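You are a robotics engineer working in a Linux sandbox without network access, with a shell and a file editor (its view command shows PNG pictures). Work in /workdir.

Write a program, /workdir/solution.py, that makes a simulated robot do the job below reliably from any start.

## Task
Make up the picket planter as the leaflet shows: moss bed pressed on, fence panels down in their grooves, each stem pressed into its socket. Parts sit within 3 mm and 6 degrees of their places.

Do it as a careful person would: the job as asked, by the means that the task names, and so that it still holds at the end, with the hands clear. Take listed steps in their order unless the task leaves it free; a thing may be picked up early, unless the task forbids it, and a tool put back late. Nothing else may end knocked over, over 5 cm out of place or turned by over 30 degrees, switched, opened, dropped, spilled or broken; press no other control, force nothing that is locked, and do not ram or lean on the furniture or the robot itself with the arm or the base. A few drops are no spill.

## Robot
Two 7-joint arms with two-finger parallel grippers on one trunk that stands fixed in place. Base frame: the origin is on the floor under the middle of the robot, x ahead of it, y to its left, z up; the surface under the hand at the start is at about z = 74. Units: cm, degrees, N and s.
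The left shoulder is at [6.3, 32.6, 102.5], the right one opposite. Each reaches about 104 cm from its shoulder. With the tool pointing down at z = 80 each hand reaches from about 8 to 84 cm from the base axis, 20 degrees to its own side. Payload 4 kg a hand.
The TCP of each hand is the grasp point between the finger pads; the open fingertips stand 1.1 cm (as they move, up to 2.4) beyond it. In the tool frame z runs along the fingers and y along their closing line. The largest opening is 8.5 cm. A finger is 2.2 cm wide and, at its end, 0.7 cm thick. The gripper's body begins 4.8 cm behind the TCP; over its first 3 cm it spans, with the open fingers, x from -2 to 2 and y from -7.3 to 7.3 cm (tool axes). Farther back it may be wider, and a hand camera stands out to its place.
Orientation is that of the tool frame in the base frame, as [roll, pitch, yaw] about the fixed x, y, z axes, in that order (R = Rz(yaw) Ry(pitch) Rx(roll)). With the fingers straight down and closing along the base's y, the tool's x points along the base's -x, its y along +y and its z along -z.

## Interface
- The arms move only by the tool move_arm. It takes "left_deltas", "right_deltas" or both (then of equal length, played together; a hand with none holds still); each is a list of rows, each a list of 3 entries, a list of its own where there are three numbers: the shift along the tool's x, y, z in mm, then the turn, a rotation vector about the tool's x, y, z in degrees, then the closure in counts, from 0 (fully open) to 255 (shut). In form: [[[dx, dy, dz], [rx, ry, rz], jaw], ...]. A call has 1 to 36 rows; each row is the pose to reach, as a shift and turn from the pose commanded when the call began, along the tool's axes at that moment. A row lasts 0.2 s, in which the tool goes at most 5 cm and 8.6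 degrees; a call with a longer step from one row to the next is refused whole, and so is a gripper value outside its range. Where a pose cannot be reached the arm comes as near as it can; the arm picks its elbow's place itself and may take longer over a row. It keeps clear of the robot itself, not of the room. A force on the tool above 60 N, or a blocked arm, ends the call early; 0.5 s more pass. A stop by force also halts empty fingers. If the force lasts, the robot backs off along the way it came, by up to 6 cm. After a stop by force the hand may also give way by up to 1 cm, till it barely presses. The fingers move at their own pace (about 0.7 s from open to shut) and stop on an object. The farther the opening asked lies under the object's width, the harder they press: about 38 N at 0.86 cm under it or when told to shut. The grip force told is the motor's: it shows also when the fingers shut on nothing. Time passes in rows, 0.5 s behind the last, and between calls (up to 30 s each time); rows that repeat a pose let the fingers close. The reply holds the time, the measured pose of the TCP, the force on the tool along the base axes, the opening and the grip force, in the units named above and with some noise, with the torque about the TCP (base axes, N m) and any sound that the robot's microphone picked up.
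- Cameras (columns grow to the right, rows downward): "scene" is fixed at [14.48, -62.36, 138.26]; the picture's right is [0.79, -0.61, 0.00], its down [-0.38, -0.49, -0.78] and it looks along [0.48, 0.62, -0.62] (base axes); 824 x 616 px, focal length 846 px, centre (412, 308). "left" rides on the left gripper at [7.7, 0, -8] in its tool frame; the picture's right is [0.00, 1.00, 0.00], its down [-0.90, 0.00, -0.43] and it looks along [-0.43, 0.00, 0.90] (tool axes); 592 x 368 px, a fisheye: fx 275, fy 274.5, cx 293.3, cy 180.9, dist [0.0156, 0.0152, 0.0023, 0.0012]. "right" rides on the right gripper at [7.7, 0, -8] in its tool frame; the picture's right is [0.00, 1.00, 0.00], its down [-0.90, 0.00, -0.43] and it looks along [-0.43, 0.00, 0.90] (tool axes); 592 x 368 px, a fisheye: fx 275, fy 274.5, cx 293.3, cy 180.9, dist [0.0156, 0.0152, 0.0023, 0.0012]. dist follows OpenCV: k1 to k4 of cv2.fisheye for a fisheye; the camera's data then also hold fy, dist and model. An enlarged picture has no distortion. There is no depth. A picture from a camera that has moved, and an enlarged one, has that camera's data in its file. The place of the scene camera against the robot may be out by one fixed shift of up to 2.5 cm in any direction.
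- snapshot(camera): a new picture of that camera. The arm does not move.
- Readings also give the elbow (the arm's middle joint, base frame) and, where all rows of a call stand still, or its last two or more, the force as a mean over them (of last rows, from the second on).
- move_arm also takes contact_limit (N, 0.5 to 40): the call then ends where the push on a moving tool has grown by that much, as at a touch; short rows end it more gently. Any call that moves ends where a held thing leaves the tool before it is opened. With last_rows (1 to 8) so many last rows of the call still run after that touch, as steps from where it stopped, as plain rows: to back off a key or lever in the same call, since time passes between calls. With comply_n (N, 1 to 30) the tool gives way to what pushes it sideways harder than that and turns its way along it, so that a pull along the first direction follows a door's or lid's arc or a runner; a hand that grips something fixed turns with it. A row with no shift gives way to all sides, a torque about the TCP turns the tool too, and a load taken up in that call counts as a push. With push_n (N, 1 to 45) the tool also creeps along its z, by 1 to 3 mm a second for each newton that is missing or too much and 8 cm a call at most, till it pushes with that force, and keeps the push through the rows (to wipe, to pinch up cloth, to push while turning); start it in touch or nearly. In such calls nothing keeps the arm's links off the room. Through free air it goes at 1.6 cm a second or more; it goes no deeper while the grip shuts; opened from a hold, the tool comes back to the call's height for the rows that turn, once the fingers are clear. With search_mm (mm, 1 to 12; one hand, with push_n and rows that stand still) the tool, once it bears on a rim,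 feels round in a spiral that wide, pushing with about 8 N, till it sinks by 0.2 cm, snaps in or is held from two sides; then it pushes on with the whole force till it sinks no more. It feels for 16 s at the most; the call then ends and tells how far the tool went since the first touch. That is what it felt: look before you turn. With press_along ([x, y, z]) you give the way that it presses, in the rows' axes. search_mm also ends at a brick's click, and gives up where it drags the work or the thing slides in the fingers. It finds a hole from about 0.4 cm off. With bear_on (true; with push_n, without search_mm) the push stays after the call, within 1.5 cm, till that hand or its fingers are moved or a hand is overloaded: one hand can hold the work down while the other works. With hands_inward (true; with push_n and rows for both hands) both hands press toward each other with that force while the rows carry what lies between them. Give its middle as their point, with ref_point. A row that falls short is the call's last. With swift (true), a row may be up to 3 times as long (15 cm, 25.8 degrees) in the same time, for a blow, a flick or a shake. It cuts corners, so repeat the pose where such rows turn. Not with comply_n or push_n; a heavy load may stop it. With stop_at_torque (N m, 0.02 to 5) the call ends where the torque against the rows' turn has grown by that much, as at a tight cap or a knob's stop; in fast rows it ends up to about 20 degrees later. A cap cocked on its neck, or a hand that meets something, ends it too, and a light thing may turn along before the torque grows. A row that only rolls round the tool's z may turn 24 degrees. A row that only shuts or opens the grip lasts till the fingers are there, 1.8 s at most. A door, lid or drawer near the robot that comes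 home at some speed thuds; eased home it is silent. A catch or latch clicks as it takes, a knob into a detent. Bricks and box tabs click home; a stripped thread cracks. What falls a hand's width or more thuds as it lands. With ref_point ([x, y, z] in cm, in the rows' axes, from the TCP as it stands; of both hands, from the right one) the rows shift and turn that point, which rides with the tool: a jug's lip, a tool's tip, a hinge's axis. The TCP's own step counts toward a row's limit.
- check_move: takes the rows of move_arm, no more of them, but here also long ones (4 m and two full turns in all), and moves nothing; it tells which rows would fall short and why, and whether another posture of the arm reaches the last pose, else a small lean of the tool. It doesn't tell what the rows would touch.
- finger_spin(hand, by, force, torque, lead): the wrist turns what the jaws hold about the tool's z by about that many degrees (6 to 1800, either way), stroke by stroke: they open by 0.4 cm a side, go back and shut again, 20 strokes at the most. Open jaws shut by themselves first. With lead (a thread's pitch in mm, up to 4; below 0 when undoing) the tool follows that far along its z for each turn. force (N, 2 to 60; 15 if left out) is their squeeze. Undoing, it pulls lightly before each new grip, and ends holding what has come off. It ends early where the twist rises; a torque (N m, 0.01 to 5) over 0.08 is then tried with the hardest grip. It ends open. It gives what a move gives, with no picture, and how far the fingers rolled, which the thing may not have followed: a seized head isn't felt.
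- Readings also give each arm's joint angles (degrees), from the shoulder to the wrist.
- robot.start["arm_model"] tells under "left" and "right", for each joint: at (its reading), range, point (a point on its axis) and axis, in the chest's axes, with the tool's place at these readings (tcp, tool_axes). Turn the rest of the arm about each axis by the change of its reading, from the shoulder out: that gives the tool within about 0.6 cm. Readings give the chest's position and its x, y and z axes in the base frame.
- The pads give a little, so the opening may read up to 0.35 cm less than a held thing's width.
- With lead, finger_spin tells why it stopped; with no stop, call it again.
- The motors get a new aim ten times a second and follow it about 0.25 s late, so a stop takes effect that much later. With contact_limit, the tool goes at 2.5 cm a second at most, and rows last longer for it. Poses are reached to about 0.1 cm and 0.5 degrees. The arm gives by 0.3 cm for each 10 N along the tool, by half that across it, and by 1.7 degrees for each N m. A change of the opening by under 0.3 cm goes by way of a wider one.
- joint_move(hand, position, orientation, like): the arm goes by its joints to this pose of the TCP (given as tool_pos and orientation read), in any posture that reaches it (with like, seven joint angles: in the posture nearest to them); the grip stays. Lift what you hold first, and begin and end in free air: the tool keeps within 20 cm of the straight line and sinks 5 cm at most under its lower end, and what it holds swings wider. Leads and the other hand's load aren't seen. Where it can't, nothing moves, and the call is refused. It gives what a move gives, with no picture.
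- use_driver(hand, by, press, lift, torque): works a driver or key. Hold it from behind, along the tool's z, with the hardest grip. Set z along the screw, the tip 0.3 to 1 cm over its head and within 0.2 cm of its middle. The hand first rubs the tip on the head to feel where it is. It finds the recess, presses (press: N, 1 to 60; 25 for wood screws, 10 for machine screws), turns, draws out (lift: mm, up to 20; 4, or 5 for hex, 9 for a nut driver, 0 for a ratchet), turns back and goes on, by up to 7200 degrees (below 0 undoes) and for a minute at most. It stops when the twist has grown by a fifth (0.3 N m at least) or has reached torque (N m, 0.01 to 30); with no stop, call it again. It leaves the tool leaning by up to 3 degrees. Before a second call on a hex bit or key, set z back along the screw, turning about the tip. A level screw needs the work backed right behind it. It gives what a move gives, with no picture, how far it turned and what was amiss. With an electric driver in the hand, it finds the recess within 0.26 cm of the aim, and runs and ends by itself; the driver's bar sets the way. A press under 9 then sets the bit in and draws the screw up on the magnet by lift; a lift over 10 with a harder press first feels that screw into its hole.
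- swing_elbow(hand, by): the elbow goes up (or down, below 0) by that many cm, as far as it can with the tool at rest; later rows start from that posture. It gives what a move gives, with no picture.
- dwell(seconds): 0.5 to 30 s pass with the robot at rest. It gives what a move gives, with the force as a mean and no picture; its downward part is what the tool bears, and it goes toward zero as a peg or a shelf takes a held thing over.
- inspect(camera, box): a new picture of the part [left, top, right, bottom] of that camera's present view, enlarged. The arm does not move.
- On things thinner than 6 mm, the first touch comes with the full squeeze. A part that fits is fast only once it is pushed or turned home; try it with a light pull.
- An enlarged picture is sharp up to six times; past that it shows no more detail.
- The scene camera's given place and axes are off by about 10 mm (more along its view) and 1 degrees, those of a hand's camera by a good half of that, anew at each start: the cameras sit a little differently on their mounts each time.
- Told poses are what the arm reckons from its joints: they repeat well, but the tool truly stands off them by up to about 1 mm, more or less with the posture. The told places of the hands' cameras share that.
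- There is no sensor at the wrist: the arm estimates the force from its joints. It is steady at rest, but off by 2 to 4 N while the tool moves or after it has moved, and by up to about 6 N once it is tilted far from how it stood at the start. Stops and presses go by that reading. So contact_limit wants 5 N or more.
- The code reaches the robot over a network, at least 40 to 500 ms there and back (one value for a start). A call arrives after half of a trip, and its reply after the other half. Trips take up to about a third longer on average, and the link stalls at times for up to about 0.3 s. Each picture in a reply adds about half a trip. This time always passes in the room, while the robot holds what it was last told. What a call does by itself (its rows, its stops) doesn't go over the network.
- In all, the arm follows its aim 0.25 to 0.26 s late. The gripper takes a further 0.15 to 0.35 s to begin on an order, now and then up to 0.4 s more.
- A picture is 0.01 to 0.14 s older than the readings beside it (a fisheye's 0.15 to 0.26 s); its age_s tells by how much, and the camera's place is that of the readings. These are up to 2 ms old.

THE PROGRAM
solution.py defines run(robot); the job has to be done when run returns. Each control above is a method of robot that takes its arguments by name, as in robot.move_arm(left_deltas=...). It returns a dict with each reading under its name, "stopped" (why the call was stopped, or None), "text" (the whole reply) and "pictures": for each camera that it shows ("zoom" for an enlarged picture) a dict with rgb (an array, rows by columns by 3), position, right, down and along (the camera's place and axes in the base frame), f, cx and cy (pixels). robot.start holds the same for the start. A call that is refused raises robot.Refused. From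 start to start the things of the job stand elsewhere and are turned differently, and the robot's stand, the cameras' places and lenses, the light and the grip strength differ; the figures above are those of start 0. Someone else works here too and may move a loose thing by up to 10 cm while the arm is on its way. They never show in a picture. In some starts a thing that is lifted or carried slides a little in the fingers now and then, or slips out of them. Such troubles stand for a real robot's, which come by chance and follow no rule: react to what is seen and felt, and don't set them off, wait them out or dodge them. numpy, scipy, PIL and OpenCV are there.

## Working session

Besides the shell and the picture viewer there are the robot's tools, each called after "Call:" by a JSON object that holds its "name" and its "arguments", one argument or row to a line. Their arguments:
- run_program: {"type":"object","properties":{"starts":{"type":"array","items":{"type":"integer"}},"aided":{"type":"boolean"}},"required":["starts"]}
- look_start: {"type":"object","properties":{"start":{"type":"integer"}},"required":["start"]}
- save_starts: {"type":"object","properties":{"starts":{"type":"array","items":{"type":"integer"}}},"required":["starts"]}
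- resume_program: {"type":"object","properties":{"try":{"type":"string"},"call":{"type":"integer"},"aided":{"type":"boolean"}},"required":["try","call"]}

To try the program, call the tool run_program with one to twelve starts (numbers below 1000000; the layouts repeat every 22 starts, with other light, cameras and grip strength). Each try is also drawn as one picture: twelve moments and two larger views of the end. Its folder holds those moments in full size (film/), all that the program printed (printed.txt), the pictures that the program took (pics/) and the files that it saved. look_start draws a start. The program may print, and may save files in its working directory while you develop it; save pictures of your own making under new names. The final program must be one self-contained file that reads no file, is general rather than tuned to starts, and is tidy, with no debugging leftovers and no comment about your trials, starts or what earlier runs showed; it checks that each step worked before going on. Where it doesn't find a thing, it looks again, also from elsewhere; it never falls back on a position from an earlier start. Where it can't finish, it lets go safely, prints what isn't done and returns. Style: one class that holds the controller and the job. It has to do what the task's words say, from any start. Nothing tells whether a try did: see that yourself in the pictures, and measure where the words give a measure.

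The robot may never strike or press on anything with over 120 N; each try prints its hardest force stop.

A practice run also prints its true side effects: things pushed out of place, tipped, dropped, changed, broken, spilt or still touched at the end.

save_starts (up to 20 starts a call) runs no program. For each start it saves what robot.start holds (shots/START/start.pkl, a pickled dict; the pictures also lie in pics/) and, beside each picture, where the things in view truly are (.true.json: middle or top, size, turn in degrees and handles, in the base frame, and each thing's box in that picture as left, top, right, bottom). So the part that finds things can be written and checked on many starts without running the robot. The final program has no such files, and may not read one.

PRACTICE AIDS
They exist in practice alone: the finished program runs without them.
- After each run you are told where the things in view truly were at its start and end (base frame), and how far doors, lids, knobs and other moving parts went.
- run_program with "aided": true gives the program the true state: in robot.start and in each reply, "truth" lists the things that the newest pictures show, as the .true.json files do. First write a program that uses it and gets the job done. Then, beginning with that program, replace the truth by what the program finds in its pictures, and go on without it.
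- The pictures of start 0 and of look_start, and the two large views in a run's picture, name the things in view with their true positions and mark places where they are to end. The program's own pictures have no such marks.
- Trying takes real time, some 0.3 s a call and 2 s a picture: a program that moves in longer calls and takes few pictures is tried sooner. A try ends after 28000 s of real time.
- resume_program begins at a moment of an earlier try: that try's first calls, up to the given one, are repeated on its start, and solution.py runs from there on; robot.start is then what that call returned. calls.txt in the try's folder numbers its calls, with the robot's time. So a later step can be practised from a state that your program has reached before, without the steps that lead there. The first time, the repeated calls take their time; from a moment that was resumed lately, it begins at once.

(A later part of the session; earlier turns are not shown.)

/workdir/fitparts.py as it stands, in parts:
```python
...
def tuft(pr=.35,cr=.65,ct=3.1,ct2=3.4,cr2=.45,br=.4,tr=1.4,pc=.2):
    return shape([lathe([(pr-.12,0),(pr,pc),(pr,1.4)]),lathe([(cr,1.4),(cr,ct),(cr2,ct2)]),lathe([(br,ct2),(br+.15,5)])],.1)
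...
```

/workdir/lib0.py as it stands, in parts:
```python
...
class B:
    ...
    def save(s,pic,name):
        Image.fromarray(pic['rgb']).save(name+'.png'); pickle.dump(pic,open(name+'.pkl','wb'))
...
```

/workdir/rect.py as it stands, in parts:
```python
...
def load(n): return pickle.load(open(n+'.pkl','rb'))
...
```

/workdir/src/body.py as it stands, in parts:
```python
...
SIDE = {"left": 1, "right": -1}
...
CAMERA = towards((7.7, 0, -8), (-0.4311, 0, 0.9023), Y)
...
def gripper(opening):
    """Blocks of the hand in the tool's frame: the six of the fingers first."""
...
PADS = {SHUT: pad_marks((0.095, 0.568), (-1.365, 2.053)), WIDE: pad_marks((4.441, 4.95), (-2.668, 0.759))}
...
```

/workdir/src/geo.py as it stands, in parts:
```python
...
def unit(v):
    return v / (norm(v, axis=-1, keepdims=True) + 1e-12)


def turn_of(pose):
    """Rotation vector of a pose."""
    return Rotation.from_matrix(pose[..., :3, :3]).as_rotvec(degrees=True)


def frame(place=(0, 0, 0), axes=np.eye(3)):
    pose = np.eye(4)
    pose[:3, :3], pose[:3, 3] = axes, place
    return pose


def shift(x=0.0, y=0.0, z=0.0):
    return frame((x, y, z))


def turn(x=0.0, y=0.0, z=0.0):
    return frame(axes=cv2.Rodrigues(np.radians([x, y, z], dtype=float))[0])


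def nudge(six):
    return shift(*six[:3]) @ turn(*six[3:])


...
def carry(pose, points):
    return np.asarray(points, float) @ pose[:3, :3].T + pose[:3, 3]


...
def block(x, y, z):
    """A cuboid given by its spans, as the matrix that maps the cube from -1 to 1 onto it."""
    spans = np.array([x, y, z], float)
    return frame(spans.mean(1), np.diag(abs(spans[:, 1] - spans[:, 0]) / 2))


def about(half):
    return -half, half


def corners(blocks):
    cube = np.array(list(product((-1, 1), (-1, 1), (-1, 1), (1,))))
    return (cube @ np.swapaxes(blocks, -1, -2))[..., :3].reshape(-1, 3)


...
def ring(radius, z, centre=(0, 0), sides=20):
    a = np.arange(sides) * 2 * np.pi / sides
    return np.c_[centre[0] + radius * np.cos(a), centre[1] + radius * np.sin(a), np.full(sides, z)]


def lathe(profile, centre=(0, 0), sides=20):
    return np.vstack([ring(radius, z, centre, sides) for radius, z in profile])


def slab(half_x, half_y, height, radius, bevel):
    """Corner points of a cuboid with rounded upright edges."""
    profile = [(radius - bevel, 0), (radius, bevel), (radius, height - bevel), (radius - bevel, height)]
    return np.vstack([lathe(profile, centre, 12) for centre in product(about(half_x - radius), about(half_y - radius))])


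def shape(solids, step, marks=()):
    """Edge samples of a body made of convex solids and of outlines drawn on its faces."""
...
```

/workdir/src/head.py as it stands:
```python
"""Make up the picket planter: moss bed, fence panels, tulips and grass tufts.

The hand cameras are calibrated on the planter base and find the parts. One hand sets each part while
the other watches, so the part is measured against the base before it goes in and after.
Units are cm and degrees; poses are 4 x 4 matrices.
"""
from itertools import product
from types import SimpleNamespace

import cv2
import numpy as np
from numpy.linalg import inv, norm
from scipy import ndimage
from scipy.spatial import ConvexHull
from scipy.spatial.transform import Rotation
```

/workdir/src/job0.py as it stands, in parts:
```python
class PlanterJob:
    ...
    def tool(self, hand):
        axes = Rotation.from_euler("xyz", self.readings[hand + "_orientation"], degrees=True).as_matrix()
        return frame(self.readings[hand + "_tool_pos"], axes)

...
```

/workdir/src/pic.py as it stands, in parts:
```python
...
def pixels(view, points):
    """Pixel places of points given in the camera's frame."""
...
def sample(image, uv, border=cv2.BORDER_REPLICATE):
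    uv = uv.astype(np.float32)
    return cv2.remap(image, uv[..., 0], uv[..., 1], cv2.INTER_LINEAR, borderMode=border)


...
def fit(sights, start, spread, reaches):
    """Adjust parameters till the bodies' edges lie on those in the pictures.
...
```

Call:
{"name": "run_program", "arguments": {
  "starts": [3,7,14,10,16,17,23,27,31,42],
  "aided": true
}}

```text
start 3: the program ran to its end; ended at 103 s after 58 calls; force stops 0; side effects: none; picture: runs/010_start3/film.png
truly, at the start (base frame, cm): long fence panel middle [58.0, 30.5, 78.1], turned 0.0 degrees; long fence panel middle [58.0, 26.3, 78.1], turned 0.0 degrees; long fence panel middle [58.0, 22.1, 78.1], turned 0.0 degrees; long fence panel middle [58.0, 17.9, 78.1], turned 0.0 degrees; short fence panel middle [58.0, 13.7, 78.1], turned 0.0 degrees; short fence panel middle [58.0, 9.5, 78.1], turned 0.0 degrees; moss bed middle [68.5, -10.0, 76.9], turned -90.0 degrees; red tulip middle [63.0, -34.5, 81.7], turned -90.0 degrees; grass tuft middle [51.8, -30.1, 76.3], turned -87.0 degrees; yellow tulip middle [63.0, -41.0, 82.3], turned -90.0 degrees; yellow tulip middle [52.5, -47.5, 82.3], turned -90.0 degrees; grass tuft middle [82.7, -20.3, 75.1], turned 122.0 degrees; red tulip middle [52.5, -41.0, 81.7], turned -90.0 degrees; planter base middle [57.0, -10.0, 79.0], turned -90.0 degrees; planter kit board middle [61.0, -10.0, 75.4], turned -90.0 degrees
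truly, at the end (base frame, cm): long fence panel middle [58.0, 30.5, 78.1], turned 0.0 degrees; long fence panel middle [58.0, 26.3, 78.1], turned 0.0 degrees; long fence panel middle [58.0, 22.1, 78.1], turned 0.0 degrees; long fence panel middle [58.0, 17.9, 78.1], turned 0.0 degrees; short fence panel middle [58.0, 13.7, 78.1], turned 0.0 degrees; short fence panel middle [58.0, 9.5, 78.1], turned 0.0 degrees; moss bed middle [68.5, -10.0, 76.9], turned -90.0 degrees; red tulip middle [63.0, -34.5, 81.7], turned -90.0 degrees; grass tuft middle [51.8, -30.1, 76.3], turned -87.0 degrees; yellow tulip middle [63.0, -41.0, 82.3], turned -90.0 degrees; yellow tulip middle [52.5, -47.5, 82.3], turned -90.0 degrees; grass tuft middle [82.7, -20.3, 75.1], turned 122.0 degrees; red tulip middle [52.5, -41.0, 81.7], turned -90.0 degrees

start 7: the program ran to its end; ended at 98 s after 58 calls; force stops 0; side effects: none; picture: runs/010_start7/film.png
truly, at the start (base frame, cm): long fence panel middle [43.0, 25.5, 78.1], turned 0.0 degrees; long fence panel middle [43.0, 21.3, 78.1], turned 0.0 degrees; long fence panel middle [43.0, 17.1, 78.1], turned 0.0 degrees; long fence panel middle [43.0, 12.9, 78.1], turned 0.0 degrees; short fence panel middle [43.0, 8.7, 78.1], turned 0.0 degrees; short fence panel middle [43.0, 4.5, 78.1], turned 0.0 degrees; moss bed middle [57.7, -7.0, 76.9], turned 64.0 degrees; red tulip middle [48.0, -39.5, 81.7], turned -90.0 degrees; grass tuft middle [57.0, -41.9, 76.3], turned -165.0 degrees; yellow tulip middle [48.0, -46.0, 82.3], turned -90.0 degrees; yellow tulip middle [37.5, -52.5, 82.3], turned -90.0 degrees; grass tuft middle [33.4, -10.0, 76.3], turned -20.0 degrees; red tulip middle [37.5, -46.0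, 81.7], turned -90.0 degrees; planter base middle [42.0, -15.0, 79.0], turned -90.0 degrees; planter kit board middle [46.0, -15.0, 75.4], turned -90.0 degrees; planter leaflet middle [81.0, -8.0, 87.3], turned -99.0 degrees
truly, at the end (base frame, cm): long fence panel middle [43.0, 25.5, 78.1], turned 0.0 degrees; long fence panel middle [43.0, 21.3, 78.1], turned 0.0 degrees; long fence panel middle [43.0, 17.1, 78.1], turned 0.0 degrees; long fence panel middle [43.0, 12.9, 78.1], turned 0.0 degrees; short fence panel middle [43.0, 8.7, 78.1], turned 0.0 degrees; short fence panel middle [43.0, 4.5, 78.1], turned 0.0 degrees; moss bed middle [57.7, -7.0, 76.9], turned 64.0 degrees; red tulip middle [48.0, -39.5, 81.7], turned -90.0 degrees; grass tuft middle [57.0, -41.9, 76.3], turned -165.0 degrees; yellow tulip middle [48.0, -46.0, 82.3], turned -90.0 degrees; yellow tulip middle [37.5, -52.5, 82.3], turned -90.0 degrees; grass tuft middle [33.4, -10.0, 76.3], turned -20.0 degrees; red tulip middle [37.5, -46.0, 81.7], turned -90.0 degrees

start 14: the program ran to its end; ended at 101 s after 58 calls; force stops 0; side effects: none; picture: runs/010_start14/film.png
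truly, at the start (base frame, cm): long fence panel middle [63.0, 35.5, 78.1], turned 0.0 degrees; long fence panel middle [63.0, 31.3, 78.1], turned 0.0 degrees; long fence panel middle [63.0, 27.1, 78.1], turned 0.0 degrees; long fence panel middle [63.0, 22.9, 78.1], turned 0.0 degrees; short fence panel middle [63.0, 18.7, 78.1], turned 0.0 degrees; short fence panel middle [63.0, 14.5, 78.1], turned 0.0 degrees; moss bed middle [73.5, -5.0, 76.9], turned -90.0 degrees; red tulip middle [68.0, -29.5, 81.7], turned -90.0 degrees; grass tuft middle [87.1, -18.8, 75.1], turned 119.0 degrees; yellow tulip middle [68.0, -36.0, 82.3], turned -90.0 degrees; yellow tulip middle [57.5, -42.5, 82.3], turned -90.0 degrees; grass tuft middle [53.1, -6.1, 76.3], turned -157.0 degrees; red tulip middle [57.5, -36.0, 81.7], turned -90.0 degrees; planter base middle [62.0, -5.0, 79.0], turned -90.0 degrees; planter kit board middle [66.0, -5.0, 75.4], turned -90.0 degrees
truly, at the end (base frame, cm): long fence panel middle [63.0, 35.5, 78.1], turned 0.0 degrees; long fence panel middle [63.0, 31.3, 78.1], turned 0.0 degrees; long fence panel middle [63.0, 27.1, 78.1], turned 0.0 degrees; long fence panel middle [63.0, 22.9, 78.1], turned 0.0 degrees; short fence panel middle [63.0, 18.7, 78.1], turned 0.0 degrees; short fence panel middle [63.0, 14.5, 78.1], turned 0.0 degrees; moss bed middle [73.5, -5.0, 76.9], turned -90.0 degrees; red tulip middle [68.0, -29.5, 81.7], turned -90.0 degrees; grass tuft middle [87.1, -18.8, 75.1], turned 119.0 degrees; yellow tulip middle [68.0, -36.0, 82.3], turned -90.0 degrees; yellow tulip middle [57.5, -42.5, 82.3], turned -90.0 degrees; grass tuft middle [53.1, -6.1, 76.3], turned -157.0 degrees; red tulip middle [57.5, -36.0, 81.7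], turned -90.0 degrees

start 10: the program ran to its end; ended at 94 s after 58 calls; force stops 0; side effects: none; picture: runs/010_start10/film.png
truly, at the start (base frame, cm): long fence panel middle [48.0, 45.5, 78.1], turned 0.0 degrees; long fence panel middle [48.0, 41.3, 78.1], turned 0.0 degrees; long fence panel middle [48.0, 37.1, 78.1], turned 0.0 degrees; long fence panel middle [48.0, 32.9, 78.1], turned 0.0 degrees; short fence panel middle [48.0, 28.7, 78.1], turned 0.0 degrees; short fence panel middle [48.0, 24.5, 78.1], turned 0.0 degrees; moss bed middle [59.7, 31.7, 76.9], turned 92.0 degrees; red tulip middle [53.0, -19.5, 81.7], turned -90.0 degrees; grass tuft middle [62.4, -31.9, 76.3], turned 150.0 degrees; yellow tulip middle [53.0, -26.0, 82.3], turned -90.0 degrees; yellow tulip middle [42.5, -32.5, 82.3], turned -90.0 degrees; grass tuft middle [37.1, 4.5, 76.3], turned 155.0 degrees; red tulip middle [42.5, -26.0, 81.7], turned -90.0 degrees; planter base middle [47.0, 5.0, 79.0], turned -90.0 degrees; planter kit board middle [51.0, 5.0, 75.4], turned -90.0 degrees; planter leaflet middle [86.0, 8.7, 87.3], turned -79.0 degrees
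truly, at the end (base frame, cm): long fence panel middle [48.0, 45.5, 78.1], turned 0.0 degrees; long fence panel middle [48.0, 41.3, 78.1], turned 0.0 degrees; long fence panel middle [48.0, 37.1, 78.1], turned 0.0 degrees; long fence panel middle [48.0, 32.9, 78.1], turned 0.0 degrees; short fence panel middle [48.0, 28.7, 78.1], turned 0.0 degrees; short fence panel middle [48.0, 24.5, 78.1], turned 0.0 degrees; moss bed middle [59.7, 31.7, 76.9], turned 92.0 degrees; red tulip middle [53.0, -19.5, 81.7], turned -90.0 degrees; grass tuft middle [62.4, -31.9, 76.3], turned 150.0 degrees; yellow tulip middle [53.0, -26.0, 82.3], turned -90.0 degrees; yellow tulip middle [42.5, -32.5, 82.3], turned -90.0 degrees; grass tuft middle [37.1, 4.5, 76.3], turned 155.0 degrees; red tulip middle [42.5, -26.0, 81.7], turned -90.0 degrees

start 16: the program ran to its end; ended at 108 s after 58 calls; force stops 0; side effects: none; picture: runs/010_start16/film.png
truly, at the start (base frame, cm): long fence panel middle [43.0, 25.5, 78.1], turned 0.0 degrees; long fence panel middle [43.0, 21.3, 78.1], turned 0.0 degrees; long fence panel middle [43.0, 17.1, 78.1], turned 0.0 degrees; long fence panel middle [43.0, 12.9, 78.1], turned 0.0 degrees; short fence panel middle [43.0, 8.7, 78.1], turned 0.0 degrees; short fence panel middle [43.0, 4.5, 78.1], turned 0.0 degrees; moss bed middle [32.5, -3.5, 76.9], turned 89.0 degrees; red tulip middle [48.0, -39.5, 81.7], turned -90.0 degrees; grass tuft middle [56.3, -49.6, 76.3], turned -11.0 degrees; yellow tulip middle [48.0, -46.0, 82.3], turned -90.0 degrees; yellow tulip middle [37.5, -52.5, 82.3], turned -90.0 degrees; grass tuft middle [29.5, -53.2, 75.9], turned -63.0 degrees; red tulip middle [37.5, -46.0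, 81.7], turned -90.0 degrees; planter kit board middle [46.0, -15.0, 75.4], turned -90.0 degrees; planter base middle [42.0, -15.0, 79.0], turned -90.0 degrees; planter leaflet middle [76.0, -3.1, 87.3], turned -83.0 degrees
truly, at the end (base frame, cm): long fence panel middle [43.0, 25.5, 78.1], turned 0.0 degrees; long fence panel middle [43.0, 21.3, 78.1], turned 0.0 degrees; long fence panel middle [43.0, 17.1, 78.1], turned 0.0 degrees; long fence panel middle [43.0, 12.9, 78.1], turned 0.0 degrees; short fence panel middle [43.0, 8.7, 78.1], turned 0.0 degrees; short fence panel middle [43.0, 4.5, 78.1], turned 0.0 degrees; moss bed middle [32.5, -3.5, 76.9], turned 89.0 degrees; red tulip middle [48.0, -39.5, 81.7], turned -90.0 degrees; grass tuft middle [56.3, -49.6, 76.3], turned -11.0 degrees; yellow tulip middle [48.0, -46.0, 82.3], turned -90.0 degrees; yellow tulip middle [37.5, -52.5, 82.3], turned -90.0 degrees; grass tuft middle [29.5, -53.2, 75.9], turned -63.0 degrees; red tulip middle [37.5, -46.0, 81.7], turned -90.0 degrees

start 17: the program ran to its end; ended at 93 s after 58 calls; force stops 0; side effects: none; picture: runs/010_start17/film.png
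truly, at the start (base frame, cm): long fence panel middle [63.0, 40.5, 78.1], turned 0.0 degrees; long fence panel middle [63.0, 36.3, 78.1], turned 0.0 degrees; long fence panel middle [63.0, 32.1, 78.1], turned 0.0 degrees; long fence panel middle [63.0, 27.9, 78.1], turned 0.0 degrees; short fence panel middle [63.0, 23.7, 78.1], turned 0.0 degrees; short fence panel middle [63.0, 19.5, 78.1], turned 0.0 degrees; moss bed middle [77.8, 17.5, 76.9], turned -95.0 degrees; red tulip middle [68.0, -24.5, 81.7], turned -90.0 degrees; grass tuft middle [71.6, -46.0, 75.1], turned 122.0 degrees; yellow tulip middle [68.0, -31.0, 82.3], turned -90.0 degrees; yellow tulip middle [57.5, -37.5, 82.3], turned -90.0 degrees; grass tuft middle [84.9, -14.2, 75.5], turned -143.0 degrees; red tulip middle [57.5, -31.0, 81.7], turned -90.0 degrees; planter base middle [62.0, 0.0, 79.0], turned -90.0 degrees; planter kit board middle [66.0, 0.0, 75.4], turned -90.0 degrees
truly, at the end (base frame, cm): long fence panel middle [63.0, 40.5, 78.1], turned 0.0 degrees; long fence panel middle [63.0, 36.3, 78.1], turned 0.0 degrees; long fence panel middle [63.0, 32.1, 78.1], turned 0.0 degrees; long fence panel middle [63.0, 27.9, 78.1], turned 0.0 degrees; short fence panel middle [63.0, 23.7, 78.1], turned 0.0 degrees; short fence panel middle [63.0, 19.5, 78.1], turned 0.0 degrees; moss bed middle [77.8, 17.5, 76.9], turned -95.0 degrees; red tulip middle [68.0, -24.5, 81.7], turned -90.0 degrees; grass tuft middle [71.6, -46.0, 75.1], turned 122.0 degrees; yellow tulip middle [68.0, -31.0, 82.3], turned -90.0 degrees; yellow tulip middle [57.5, -37.5, 82.3], turned -90.0 degrees; grass tuft middle [84.9, -14.2, 75.5], turned -143.0 degrees; red tulip middle [57.5, -31.0, 81.7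], turned -90.0 degrees

start 23: the program ran to its end; ended at 89 s after 58 calls; force stops 0; side effects: none; picture: runs/010_start23/film.png
truly, at the start (base frame, cm): long fence panel middle [53.0, 35.5, 78.1], turned 0.0 degrees; long fence panel middle [53.0, 31.3, 78.1], turned 0.0 degrees; long fence panel middle [53.0, 27.1, 78.1], turned 0.0 degrees; long fence panel middle [53.0, 22.9, 78.1], turned 0.0 degrees; short fence panel middle [53.0, 18.7, 78.1], turned 0.0 degrees; short fence panel middle [53.0, 14.5, 78.1], turned 0.0 degrees; moss bed middle [66.7, -4.5, 76.9], turned -102.0 degrees; red tulip middle [58.0, -29.5, 81.7], turned -90.0 degrees; grass tuft middle [39.3, -14.2, 76.0], turned 151.0 degrees; yellow tulip middle [58.0, -36.0, 82.3], turned -90.0 degrees; yellow tulip middle [47.5, -42.5, 82.3], turned -90.0 degrees; grass tuft middle [38.4, -49.3, 75.1], turned 61.0 degrees; red tulip middle [47.5, -36.0, 81.7], turned -90.0 degrees; planter base middle [52.0, -5.0, 79.0], turned -90.0 degrees; planter kit board middle [56.0, -5.0, 75.4], turned -90.0 degrees; planter leaflet middle [90.3, 5.4, 87.3], turned -105.0 degrees
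truly, at the end (base frame, cm): long fence panel middle [53.0, 35.5, 78.1], turned 0.0 degrees; long fence panel middle [53.0, 31.3, 78.1], turned 0.0 degrees; long fence panel middle [53.0, 27.1, 78.1], turned 0.0 degrees; long fence panel middle [53.0, 22.9, 78.1], turned 0.0 degrees; short fence panel middle [53.0, 18.7, 78.1], turned 0.0 degrees; short fence panel middle [53.0, 14.5, 78.1], turned 0.0 degrees; moss bed middle [66.7, -4.5, 76.9], turned -102.0 degrees; red tulip middle [58.0, -29.5, 81.7], turned -90.0 degrees; grass tuft middle [39.3, -14.2, 76.0], turned 151.0 degrees; yellow tulip middle [58.0, -36.0, 82.3], turned -90.0 degrees; yellow tulip middle [47.5, -42.5, 82.3], turned -90.0 degrees; grass tuft middle [38.4, -49.3, 75.1], turned 61.0 degrees; red tulip middle [47.5, -36.0, 81.7], turned -90.0 degrees

start 27: the program ran to its end; ended at 93 s after 58 calls; force stops 0; side effects: none; picture: runs/010_start27/film.png
truly, at the start (base frame, cm): long fence panel middle [53.0, 30.5, 78.1], turned 0.0 degrees; long fence panel middle [53.0, 26.3, 78.1], turned 0.0 degrees; long fence panel middle [53.0, 22.1, 78.1], turned 0.0 degrees; long fence panel middle [53.0, 17.9, 78.1], turned 0.0 degrees; short fence panel middle [53.0, 13.7, 78.1], turned 0.0 degrees; short fence panel middle [53.0, 9.5, 78.1], turned 0.0 degrees; moss bed middle [66.0, -1.9, 76.9], turned -68.0 degrees; red tulip middle [58.0, -34.5, 81.7], turned -90.0 degrees; grass tuft middle [39.9, -27.7, 76.0], turned 36.0 degrees; yellow tulip middle [58.0, -41.0, 82.3], turned -90.0 degrees; yellow tulip middle [47.5, -47.5, 82.3], turned -90.0 degrees; grass tuft middle [60.3, -50.4, 76.3], turned -60.0 degrees; red tulip middle [47.5, -41.0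, 81.7], turned -90.0 degrees; planter base middle [52.0, -10.0, 79.0], turned -90.0 degrees; planter kit board middle [56.0, -10.0, 75.4], turned -90.0 degrees
truly, at the end (base frame, cm): long fence panel middle [53.0, 30.5, 78.1], turned 0.0 degrees; long fence panel middle [53.0, 26.3, 78.1], turned 0.0 degrees; long fence panel middle [53.0, 22.1, 78.1], turned 0.0 degrees; long fence panel middle [53.0, 17.9, 78.1], turned 0.0 degrees; short fence panel middle [53.0, 13.7, 78.1], turned 0.0 degrees; short fence panel middle [53.0, 9.5, 78.1], turned 0.0 degrees; moss bed middle [66.0, -1.9, 76.9], turned -68.0 degrees; red tulip middle [58.0, -34.5, 81.7], turned -90.0 degrees; grass tuft middle [39.9, -27.7, 76.0], turned 36.0 degrees; yellow tulip middle [58.0, -41.0, 82.3], turned -90.0 degrees; yellow tulip middle [47.5, -47.5, 82.3], turned -90.0 degrees; grass tuft middle [60.3, -50.4, 76.3], turned -60.0 degrees; red tulip middle [47.5, -41.0, 81.7], turned -90.0 degrees

start 31: the program ran to its end; ended at 93 s after 58 calls; force stops 0; side effects: none; picture: runs/010_start31/film.png
truly, at the start (base frame, cm): long fence panel middle [58.0, 30.5, 78.1], turned 0.0 degrees; long fence panel middle [58.0, 26.3, 78.1], turned 0.0 degrees; long fence panel middle [58.0, 22.1, 78.1], turned 0.0 degrees; long fence panel middle [58.0, 17.9, 78.1], turned 0.0 degrees; short fence panel middle [58.0, 13.7, 78.1], turned 0.0 degrees; short fence panel middle [58.0, 9.5, 78.1], turned 0.0 degrees; moss bed middle [73.2, -1.7, 76.9], turned -77.0 degrees; red tulip middle [63.0, -34.5, 81.7], turned -90.0 degrees; grass tuft middle [54.7, -30.3, 76.3], turned 109.0 degrees; yellow tulip middle [63.0, -41.0, 82.3], turned -90.0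 degrees; yellow tulip middle [52.5, -47.5, 82.3], turned -90.0 degrees; grass tuft middle [71.2, -38.3, 76.3], turned -40.0 degrees; red tulip middle [52.5, -41.0, 81.7], turned -90.0 degrees; planter base middle [57.0, -10.0, 79.0], turned -90.0 degrees; planter kit board middle [61.0, -10.0, 75.4], turned -90.0 degrees
truly, at the end (base frame, cm): long fence panel middle [58.0, 30.5, 78.1], turned 0.0 degrees; long fence panel middle [58.0, 26.3, 78.1], turned 0.0 degrees; long fence panel middle [58.0, 22.1, 78.1], turned 0.0 degrees; long fence panel middle [58.0, 17.9, 78.1], turned 0.0 degrees; short fence panel middle [58.0, 13.7, 78.1], turned 0.0 degrees; short fence panel middle [58.0, 9.5, 78.1], turned 0.0 degrees; moss bed middle [73.2, -1.7, 76.9], turned -77.0 degrees; red tulip middle [63.0, -34.5, 81.7], turned -90.0 degrees; grass tuft middle [54.7, -30.3, 76.3], turned 109.0 degrees; yellow tulip middle [63.0, -41.0, 82.3], turned -90.0 degrees; yellow tulip middle [52.5, -47.5, 82.3], turned -90.0 degrees; grass tuft middle [71.2, -38.3, 76.3], turned -40.0 degrees; red tulip middle [52.5, -41.0, 81.7], turned -90.0 degrees

start 42: the program ran to its end; ended at 109 s after 58 calls; force stops 0; side effects: none; picture: runs/010_start42/film.png
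truly, at the start (base frame, cm): long fence panel middle [48.0, 30.5, 78.1], turned 0.0 degrees; long fence panel middle [48.0, 26.3, 78.1], turned 0.0 degrees; long fence panel middle [48.0, 22.1, 78.1], turned 0.0 degrees; long fence panel middle [48.0, 17.9, 78.1], turned 0.0 degrees; short fence panel middle [48.0, 13.7, 78.1], turned 0.0 degrees; short fence panel middle [48.0, 9.5, 78.1], turned 0.0 degrees; moss bed middle [62.5, -30.0, 76.9], turned 74.0 degrees; red tulip middle [53.0, -34.5, 81.7], turned -90.0 degrees; grass tuft middle [57.2, -54.5, 76.0], turned 164.0 degrees; yellow tulip middle [53.0, -41.0, 82.3], turned -90.0 degrees; yellow tulip middle [42.5, -47.5, 82.3], turned -90.0 degrees; grass tuft middle [35.2, -36.2, 76.0], turned 28.0 degrees; red tulip middle [42.5, -41.0, 81.7], turned -90.0 degrees; planter base middle [47.0, -10.0, 79.0], turned -90.0 degrees; planter kit board middle [51.0, -10.0, 75.4], turned -90.0 degrees; planter leaflet middle [81.3, -17.2, 87.3], turned -89.0 degrees
truly, at the end (base frame, cm): long fence panel middle [48.0, 30.5, 78.1], turned 0.0 degrees; long fence panel middle [48.0, 26.3, 78.1], turned 0.0 degrees; long fence panel middle [48.0, 22.1, 78.1], turned 0.0 degrees; long fence panel middle [48.0, 17.9, 78.1], turned 0.0 degrees; short fence panel middle [48.0, 13.7, 78.1], turned 0.0 degrees; short fence panel middle [48.0, 9.5, 78.1], turned 0.0 degrees; moss bed middle [62.5, -30.0, 76.9], turned 74.0 degrees; red tulip middle [53.0, -34.5, 81.7], turned -90.0 degrees; grass tuft middle [57.2, -54.5, 76.0], turned 164.0 degrees; yellow tulip middle [53.0, -41.0, 82.3], turned -90.0 degrees; yellow tulip middle [42.5, -47.5, 82.3], turned -90.0 degrees; grass tuft middle [35.2, -36.2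, 76.0], turned 28.0 degrees; red tulip middle [42.5, -41.0, 81.7], turned -90.0 degrees
```

```bash
cd /workdir; cat > dev.py <<'E'
import pickle,time,glob,os,json,sys
for _f in ('head','geo','body','pic','parts','find'):
    if os.path.exists(f'/workdir/src/{_f}.py'): exec(compile(open(f'/workdir/src/{_f}.py').read(),f'/workdir/src/{_f}.py','exec'))
from PIL import Image
np.set_printoptions(precision=2,suppress=True,linewidth=170)
def views(run):
    V={k:SimpleNamespace(**v) for k,v in pickle.load(open(run+'/views.pkl','rb')).items()}
    for v in V.values(): v.rgb=v.rgb.astype(np.float32)
    return V
def u8(a,s=1):
    a=np.clip(a,0,255).astype(np.uint8)
    if a.ndim==2: a=np.dstack([a]*3)
    return cv2.resize(a,None,fx=s,fy=s,interpolation=cv2.INTER_AREA if s<1 else cv2.INTER_CUBIC) if s!=1 else a.copy()
def out(ims,c=3,n='v/a.png'):
    H=max(i.shape[0] for i in ims);W=max(i.shape[1] for i in ims);o=np.zeros((H*((len(ims)+c-1)//c),W*min(c,len(ims)),3),np.uint8)
    for k,i in enumerate(ims): o[k//c*H:k//c*H+i.shape[0],k%c*W:k%c*W+i.shape[1]]=u8(i)
    Image.fromarray(o).save(n)
def truth(n):
    T={}
    for m in range(n%22,26,22):
      for c in ('scene','left','right'):
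        for t in json.load(open(f'shots/{m}/pics/000_{c}.true.json'))['things']: T[(t['name'],tuple(t['centre']))]=t
    return list(T.values())
E
cat > t.py <<'E'
from dev import *
V=views('runs/010_start14')
out([u8(V[k].rgb,.66) for k in V if 'sv' in k or 'find' in k]+[u8(views(r)['right_sv1'].rgb,.66) for r in sorted(glob.glob('runs/010*'))],4)
E
python3 t.py; cat runs/010_start14/log.txt; cat runs/010_*/log.txt | grep -c False
```

```text
l find [-6, 7, -15, -2, 9, 3, -7] [0.18 0.48]
l cal0 True [-11, 11, -50, -2, 42, 10, -15] [0.25 0.33]
l cal1 True [-9, 8, -40, -2, 33, 7, -12] [0.18 0.52]
l cal2 True [-7, 5, -29, -1, 24, 4, -9] [0.2  0.22]
l cal3 True [-15, 10, -30, -2, 21, 13, -13] [0.2  0.44]
l cal4 True [-19, 20, -54, -2, 51, 7, -34] [0.18 0.28]
l sv0 True [-9, 8, -43, -1, 34, 6, -11] [0.25 0.32]
l sv1 True [-13, 10, -26, -2, 16, 12, -9] [0.22 0.51]
l sv2 True [4, 2, 3, -2, 3, 1, -1] [0.06 0.47]
l sv3 True [-13, 10, -40, -1, 26, 7, -15] [0.11 0.36]
l park [3, 4, 0, -1, 4, 1, -3] [0.07 0.54]
r find [-6, 7, -15, -2, 8, 3, -7] [0.08 0.28]
r cal0 True [-7, 5, -20, -1, 15, 3, -8] [0.12 0.17]
r cal1 True [-12, 9, -36, -2, 27, 8, -14] [0.09 0.35]
r cal2 True [-15, 14, -49, -2, 38, 13, -20] [0.08 0.22]
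r cal3 True [-13, 8, -22, -1, 15, 9, -10] [0.03 0.1 ]
r cal4 True [-19, 18, -49, -1, 43, 4, -31] [0.12 0.  ]
r sv0 True [-11, 9, -39, -1, 27, 6, -13] [0.09 0.1 ]
r sv1 True [7, -2, 10, -2, -4, -3, 3] [0.07 0.45]
r sv2 True [3, 4, 0, -2, 6, 2, -3] [0.07 0.2 ]
r sv3 True [-10, 6, -27, -1, 17, 3, -10] [0.07 0.17]
r park [10, -5, 18, -1, -7, -3, 9] [0.1  0.14]
0
```

View /workdir/v/a.png

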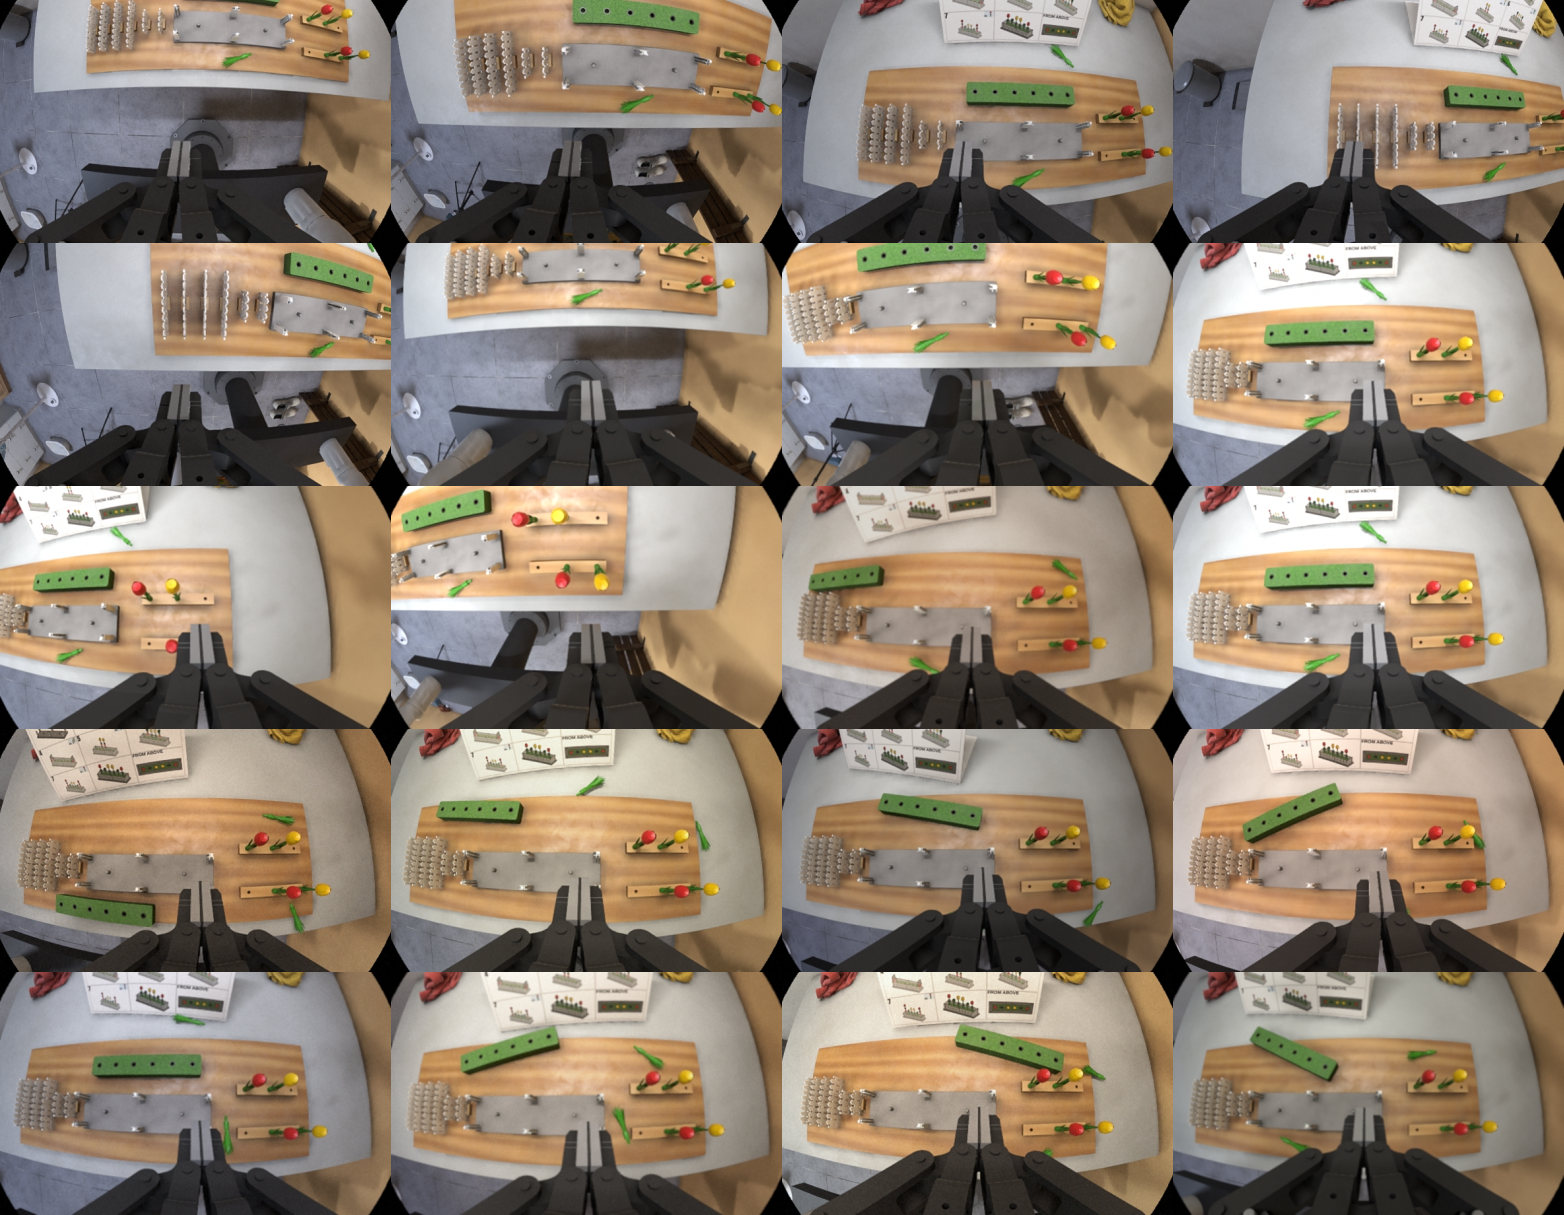

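```bash
cd /workdir; cat > src/parts.py <<'E'
# ---------------------------------------------------------------- the kit

BASE, BED, LONG, SHORT = "planter base", "moss bed", "long panel", "short panel"
YELLOW, RED, TUFT = "yellow tulip", "red tulip", "grass tuft"
TABLE, BOARD = 74.0, 1.2
PLATE, POST_X, POST_Y, POST_TOP = 1.6, 3.6, 15.2, 6.6
BED_HEIGHT, PANEL_HEIGHT, PIN, COLLAR = 3.4, 5.8, 1.4, 0.63
SOCKETS = 4.7 * (np.arange(6) - 2.5)
HALF_TURNS = np.array([turn(), turn(z=180)])
ANY_TURN = np.array([turn(z=angle) for angle in range(0, 360, 15)])


def greyness(rgb):
    return 300 * rgb[..., 2] / (rgb[..., 0] + rgb[..., 2] + 10)


def greenness(rgb):
    return 150 * (rgb[..., 1] - np.maximum(rgb[..., 0], rgb[..., 2])) / (rgb.mean(-1) + 20)


def filling(solids, step):
    """Points that fill convex solids."""
    points = []
    for solid in solids:
        low, size = solid.min(0), np.ptp(solid, axis=0)
        grid = np.array(list(product(*[(np.arange(n) + 0.5) / n for n in np.ceil(size / step)]))) * size + low
        faces = ConvexHull(solid).equations
        points.append(grid[(grid @ faces[:, :3].T + faces[:, 3] < 0).all(1)])
    return np.vstack(points)


def base_model():
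    blocks, solids = [block(about(4.6), about(16.2), (0, PLATE))], [slab(4.6, 16.2, PLATE, 0.2, 0.1)]
    for x, y in product(about(POST_X), (-POST_Y, 0, POST_Y)):
        span = (y - (0.85 if y >= 0 else 0.42), y + (0.85 if y <= 0 else 0.42))
        blocks.append(block((x - 0.42, x + 0.42), (y - 0.42, y + 0.42), (PLATE, 7.55)))
        solids.append(corners(block((x - 0.42, x + 0.42), span, (PLATE, POST_TOP))))
        solids.append(lathe([(0.26, 6.9), (0.36, 7.25), (0.32, 7.55)], (x, y), 10))
        if y:
            solids.append(corners(block((x - np.sign(x) * 0.85, x), (y - 0.42, y + 0.42), (PLATE, POST_TOP))))
    solids += [lathe([(0.5, PLATE), (0.5, 2.6), (0.3, 3.0)], (0, y), 12) for y in about(9.4)]
    return SimpleNamespace(body=shape(solids, 0.4), rough=shape(solids[:1], 0.4), cue=greyness, blocks=np.array(blocks),
                           paint={"pale": filling([corners(block(about(4.6), about(16.2), (1.2, PLATE)))], 0.4)},
                           rests=[turn()], turns=HALF_TURNS)


def bed_model():
    solid = slab(2.5, 13.8, BED_HEIGHT, 0.5, 0.05)
    body = shape([solid], 0.3, [(ring(0.65, BED_HEIGHT, (0, y)), Z) for y in SOCKETS])
    return SimpleNamespace(body=body, rough=shape([solid], 0.3), cue=greenness, paint={"green": filling([solid], 0.4)},
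                           blocks=block(about(2.5), about(13.8), (0, BED_HEIGHT))[None], rests=[turn()], turns=HALF_TURNS)


def panel_model(length, pickets):
    half, pitch = length / 2, 1.2 + (length - 1 - 1.2 * pickets) / (pickets + 1)
    outlines = [[(x - 0.6, 0), (x + 0.6, 0), (x - 0.6, 5), (x + 0.6, 5), (x, PANEL_HEIGHT)]
                for x in pitch * (np.arange(pickets) - (pickets - 1) / 2)]
    stile = [(0.5, 0), (0.2, 0), (0, 0.3), (0, 4.8), (0.5, 4.8)]
    outlines += [[(side * (half - inward), z) for inward, z in stile] for side in (-1, 1)]
    solids = [np.array([(x, y, z) for x, z in outline for y in about(0.15)]) for outline in outlines]
    solids += [corners(block(about(half - 0.4), about(0.1), (z, z + 0.8))) for z in (0.9, 3.4)]
    body = shape(solids, 0.25)
    return SimpleNamespace(body=body, rough=body, cue=greyness, paint={"pale": filling(solids, 0.3)}, half=half,
                           blocks=block(about(half), about(0.15), (0, PANEL_HEIGHT))[None], rests=[turn()], turns=HALF_TURNS)


def stem_model(length, colour=None):
    """A tulip of the given colour, or a grass tuft."""
    pin = lathe([(0.22, 0), (0.335, 0.13), (0.335, PIN)])
    if colour:
        head = lathe([(0.5, -3.3), (1.04, -2.9), (1.29, -2.3), (1.3, -1.6), (1.18, -0.8), (0.83, -0.15)]) + length * Z
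        green = [pin, lathe([(COLLAR, PIN), (COLLAR, 2.7), (0.45, 3.0)]), lathe([(0.27, 3), (0.27, length - 3.3)])]
        body, paint = shape([*green, head], 0.12), {"green": filling(green[1:], 0.25), colour: filling([head], 0.25)}
        upper = [block(about(1.1), about(1.1), (3.3, 8)), block(about(1.3), about(1.3), (length - 3.3, length))]
        rests = [shift(z=0.2)]
    else:
        green = [pin, lathe([(COLLAR, PIN), (COLLAR, 3.0), (0.44, 3.33)]), lathe([(0.45, 3.33), (0.68, 5.2)]),
                 lathe([(0.68, 5.2), (1.3, 8.2)])]
        body, paint = shape(green, 0.1), {"green": filling(green, 0.2)}
        upper = [block(about(1), about(1), (3.3, 6)), block(about(1.5), about(1.5), (6, length))]
        rests = [shift(-5, 0, 0.48) @ turn(y=82) @ turn(z=180)]
    blocks = np.array([block(about(0.33), about(0.33), (0, PIN)), block(about(COLLAR), about(COLLAR), (PIN, 3.3)), *upper])
    return SimpleNamespace(body=body, rough=body, cue=None if colour else greenness, paint=paint, blocks=blocks,
                           rests=rests, turns=ANY_TURN, length=length)


KIT = {BASE: base_model(), BED: bed_model(), LONG: panel_model(14.3, 8), SHORT: panel_model(6.3, 3),
       YELLOW: stem_model(13.8, "yellow"), RED: stem_model(12.6, "red"), TUFT: stem_model(9.9)}


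E
cat > src/find.py <<'E'
# ---------------------------------------------------------------- searching

def colour_map(view, colour):
    """How much each pixel has of one of the kit's colours, from 0 to 1."""
    r, g, b = np.moveaxis(view.rgb / view.tint, -1, 0)
    top = np.maximum(r, g) + 8
    value, low, high = {"green": ((g - np.maximum(r, b)) / top, 0.03, 0.15),
                        "red": ((r - 2 * g + b) / top, 0.22, 0.42),
                        "yellow": (np.minimum(2 * g - r - b, 4 * (r - g) + 0.7 * top) / top, 0.2, 0.36),
                        "pale": ((np.minimum(g, b) + 4) / top, 0.62, 0.82)}[colour]
    return ((value - low) / (high - low)).clip(0, 1).astype(np.float32)


def uncovered(view, camera, blocks):
    """Mask of the pixels that show neither one of the blocks nor the lens's dark corners."""
    rows, columns = np.indices(view.rgb.shape[:2])
    mask = (np.hypot(rows - view.cy, columns - view.cx) < 1.08 * view.f) | (view.dist is None)
    mask = mask.astype(np.float32)
    for solid in inv(camera) @ blocks:
        points = corners(solid)
        points = ((points[:, None] + points) / 2).reshape(-1, 3)
        points = points[unit(points)[:, 2] > 0.2]
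        if len(points) > 2:
            cv2.fillConvexPoly(mask, cv2.convexHull(pixels(view, points).round().astype(np.int32)), 0)
    return cv2.erode(mask, np.ones((3, 3)))


def plan_layers(views, cameras, covers, centre, half_size, cell):
    """A function that gives, for a colour and a height, a ground plan of how the views agree on that colour."""
    counts = (np.array(half_size) / cell).astype(int)
    grid = np.stack(np.meshgrid(*[np.arange(-n, n + 1) for n in counts], [0], indexing="ij"), -1)[:, :, 0] * cell
    grid = grid + (centre[0], centre[1], 0)
    masks = [uncovered(*entry) for entry in zip(views, cameras, covers)]

    @cache
    def maps(colour):
        return [np.dstack([colour_map(view, colour) * mask, mask]) for view, mask in zip(views, masks)]

    @cache
    def layer(colour, height):
        votes = sum(sample(image, pixels(view, carry(inv(camera), grid + height * Z)), cv2.BORDER_CONSTANT)
                    for view, camera, image in zip(views, cameras, maps(colour)))
        return votes[..., 0] / (votes[..., 1] + 0.08 * len(views))

    return SimpleNamespace(layer=layer, grid=grid, cell=cell)


def scan(plans, model, poses):
    """Slide the model, in each of the poses, over the ground plans: the best score and the pose there."""
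    best = 0.0, None
    for pose in poses:
        score = 0
        for colour, points in model.paint.items():
            points = carry(pose, points)
            levels = np.round(points[:, 2] / 0.8)
            cells = np.round(points[:, :2] / plans.cell).astype(int)
            rim = int(np.ceil(0.5 / plans.cell))
            half = abs(cells).max(0) + 3 * rim
            for level in np.unique(levels):
                inside = np.zeros(2 * half + 1, np.float32)
                inside[tuple((cells[levels == level] + half).T)] = 1
                inside = cv2.morphologyEx(inside, cv2.MORPH_CLOSE, np.ones((rim | 1, rim | 1)))
                near, far = (cv2.dilate(inside, np.ones((2 * size + 1,) * 2)) for size in (rim // 2, 3 * rim))
                kernel = (inside / inside.sum() - (far - near) / (far - near).sum()) * np.mean(levels == level)
                score = score + cv2.filter2D(plans.layer(colour, 0.8 * level), -1, kernel) / len(model.paint)
        spot = np.unravel_index(score.argmax(), score.shape)
        if score[spot] > best[0]:
            best = score[spot], shift(*plans.grid[spot]) @ pose
    return best


E
sed -i 's/^from itertools import product/from functools import cache\nfrom itertools import product/' src/head.py
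cat > t.py <<'E'
from dev import *
CAL={}
for r in sorted(glob.glob('runs/010*')):
    V=views(r);n=int(r.split('start')[1]);T=truth(n);b=[t for t in T if t['name']==BASE][0]['centre'];t0=time.time()
    for h in SIDE:
        for k,v in V.items(): v.tint=np.ones(3)
        cam=lambda v,m=CAMERA:v.tool@m@v.lens
        cov=lambda v:v.tool@gripper(v.opening)[:7]
        vs=[V[h+'_sv1']]
        P=plan_layers(vs,[cam(v) for v in vs],[cov(v) for v in vs],(55,0),(35,45),.5)
        s,base=scan(P,KIT[BASE],[shift(z=75.2)@turn(z=a) for a in range(-90,90,5)])
        vs=[V[f'{h}_cal{k}'] for k in range(5)]
        P=plan_layers(vs,[cam(v) for v in vs],[cov(v) for v in vs],base[:2,3],(12,24),.4)
        s2,base2=scan(P,KIT[BASE],[shift(z=75.2)@frame(axes=base[:3,:3])@turn(z=a) for a in np.arange(-4,4.1,2)])
        pl=lambda v:(lambda x:inv(cam(v,CAMERA@nudge(x[:6])))@base2@nudge(x[6:]))
        pp=lambda v:(lambda x:inv(CAMERA@nudge(x[:6])@v.lens))
        M=KIT[BASE];sp=[.6,.6,1,.6,.6,.6,1,1,.5,.05,.05,1]; none=np.zeros((0,4,4))
        x,sh=fit([(v,M.rough,pl(v),M.cue,inv(cam(v))@cov(v)) for v in vs],np.zeros(12),sp,[1.5,1,.6,.3,.2])
        x,sh=fit([(v,M.body,pl(v),None,inv(cam(v))@cov(v)) for v in vs],x,sp,[.2,.1])
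        x0=x
        x,sh=fit([(v,M.body,pl(v),None,inv(cam(v))@cov(v)) for v in vs]+[(V[f'{h}_pads{int(w)}'],PADS[w],pp(V[f'{h}_pads{int(w)}']),None,none) for w in PADS],x,sp,[.2,.12,.08,.06])
        B=base2@nudge(x[6:]);CAL[n,h]=(CAMERA@nudge(x[:6]),B)
        print(n,h[0],round(s,2),round(s2,2),base[:2,3]-b[:2],'x',x[:6],'d',(x-x0)[:3],'err',B[:3,3]-[*b[:2],75.2],turn_of(B),sh)
    print(time.time()-t0) if n==7 else 0
pickle.dump(CAL,open('CAL.pkl','wb'))
E
python3 t.py
```

```text
10 l 0.66 0.78 [0. 1.] x [ 0.18  0.09  0.    0.08  0.59 -0.16] d [ 0.02 -0.02  0.03] err [-0.03  0.08 -0.03] [ 0.   -0.01  0.08] [0.78 0.7  0.66 0.82 0.7  1.   0.99]
10 r 0.73 0.82 [0.5 0.5] x [ 0.18  0.16 -0.13 -0.14  0.21 -0.27] d [ 0.08 -0.12 -0.07] err [ 0.02  0.05 -0.  ] [ 0.01 -0.02  0.04] [0.56 0.69 0.65 0.76 0.61 1.   0.99]
14 l 0.63 0.75 [ 0.5 -3. ] x [ 0.79  0.12 -0.24 -0.16 -0.08 -0.55] d [-0.08  0.12 -0.09] err [ 0.06 -0.   -0.07] [-0.03 -0.05  0.09] [0.79 0.68 0.62 0.74 0.72 1.   1.  ]
14 r 0.59 0.75 [0.5 0.5] x [-0.45  0.42  0.91 -0.43  0.37  0.24] d [-0.04  0.1  -0.07] err [ 0.1   0.03 -0.05] [-0.   -0.04  0.11] [0.69 0.71 0.77 0.79 0.73 1.   0.99]
16 l 0.7 0.77 [1.  0.5] x [ 0.25  0.28 -1.2  -0.32 -0.05 -0.16] d [-0.1   0.06  0.02] err [ 0.01 -0.04 -0.07] [-0.03 -0.03  0.09] [0.71 0.71 0.65 0.81 0.67 1.   0.99]
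16 r 0.63 0.73 [-0.5 -0.5] x [-0.4  -0.43  0.54  0.11 -0.16 -0.19] d [-0.02  0.16 -0.08] err [ 0.06 -0.04 -0.07] [ 0.   -0.05 -0.09] [0.78 0.7  0.8  0.75 0.75 1.   0.99]
17 l 0.68 0.75 [0.5 0.5] x [ 0.3   0.12  0.35 -0.25  0.45  0.33] d [-0.06  0.08 -0.03] err [ 0.01 -0.02 -0.09] [-0.04 -0.01  0.04] [0.79 0.8  0.67 0.82 0.65 1.   1.  ]
17 r 0.7 0.8 [0. 1.] x [ 0.17 -0.08  1.08  0.13  0.61 -0.34] d [0.01 0.12 0.02] err [ 0.13  0.06 -0.06] [ 0.01 -0.05  0.21] [0.73 0.72 0.7  0.83 0.65 1.   0.99]
23 l 0.66 0.83 [0. 0.] x [-0.24 -0.1   0.65 -0.34  0.48  0.05] d [-0.15  0.02  0.11] err [ 0.05 -0.01 -0.04] [-0.04 -0.05  0.1 ] [0.75 0.72 0.66 0.85 0.7  1.   1.  ]
23 r 0.69 0.8 [ 0.5 -0.5] x [-0.43  0.34 -0.18 -0.18 -0.16 -0.06] d [ 0.05  0.03 -0.03] err [ 0.13  0.07 -0.07] [-0.02 -0.01  0.11] [0.78 0.73 0.73 0.74 0.73 1.   0.99]
27 l 0.69 0.78 [0.5 0.5] x [ 0.37  0.21 -0.79 -0.18  0.14  0.44] d [-0.01  0.1  -0.11] err [0.02 0.02 0.  ] [-0.01 -0.02  0.09] [0.7  0.68 0.67 0.68 0.71 1.   0.99]
27 r 0.7 0.77 [ 0.5 -0.5] x [-0.9   0.34  1.19  0.3   0.37 -0.14] d [-0.02 -0.17  0.26] err [ 0.02  0.07 -0.28] [-0.01 -0.01  0.72] [0.67 0.73 0.76 0.35 0.5  0.35 0.74]
3 l 0.64 0.78 [0. 1.] x [-0.18 -0.44 -1.22 -0.21  0.37 -0.4 ] d [-0.24  0.11 -0.04] err [ 0.   -0.05 -0.02] [-0.04 -0.02 -0.04] [0.74 0.77 0.66 0.59 0.75 1.   0.99]
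3 r 0.58 0.67 [0.  8.5] x [-0.58 -0.32  0.39 -0.34  0.71 -0.55] d [-0.06 -0.01 -0.  ] err [ 0.02 -0.03 -0.05] [-0.   -0.04  0.07] [0.75 0.68 0.72 0.78 0.75 0.99 1.  ]
31 l 0.69 0.82 [-0.5  0.5] x [ 0.22 -0.2  -0.14  0.48 -0.06 -0.28] d [-0.02  0.06 -0.02] err [ 0.09  0.05 -0.04] [-0.02 -0.05  0.17] [0.8  0.79 0.74 0.77 0.82 1.   1.  ]
31 r 0.67 0.81 [-0.5  0. ] x [-0.13 -0.15  1.31  0.01 -0.34  0.4 ] d [-0.02  0.07 -0.13] err [ 0.02  0.07 -0.06] [ 0.01 -0.02  0.15] [0.78 0.73 0.82 0.69 0.64 1.   0.98]Traceback (most recent call last):
  File "/workdir/t.py", line 18, in <module>
    x,sh=fit([(v,M.rough,pl(v),M.cue,inv(cam(v))@cov(v)) for v in vs],np.zeros(12),sp,[1.5,1,.6,.3,.2])
         ~~~^^^^^^^^^^^^^^^^^^^^^^^^^^^^^^^^^^^^^^^^^^^^^^^^^^^^^^^^^^^^^^^^^^^^^^^^^^^^^^^^^^^^^^^^^^^
  File "/workdir/src/pic.py", line 76, in fit
    used = [(k, view, place, match_edges(view, body, place(now), reach, cue, covers))
                                                     ~~~~~^^^^^
  File "/workdir/t.py", line 15, in <lambda>
    pl=lambda v:(lambda x:inv(cam(v,CAMERA@nudge(x[:6])))@base2@nudge(x[6:]))
                          ~~~~~~~~~~~~~~~~~~~~~~~~~~~~~~~^~~~~~
ValueError: matmul: Input operand 1 does not have enough dimensions (has 0, gufunc core with signature (n?,k),(k,m?)->(n?,m?) requires 1)
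```

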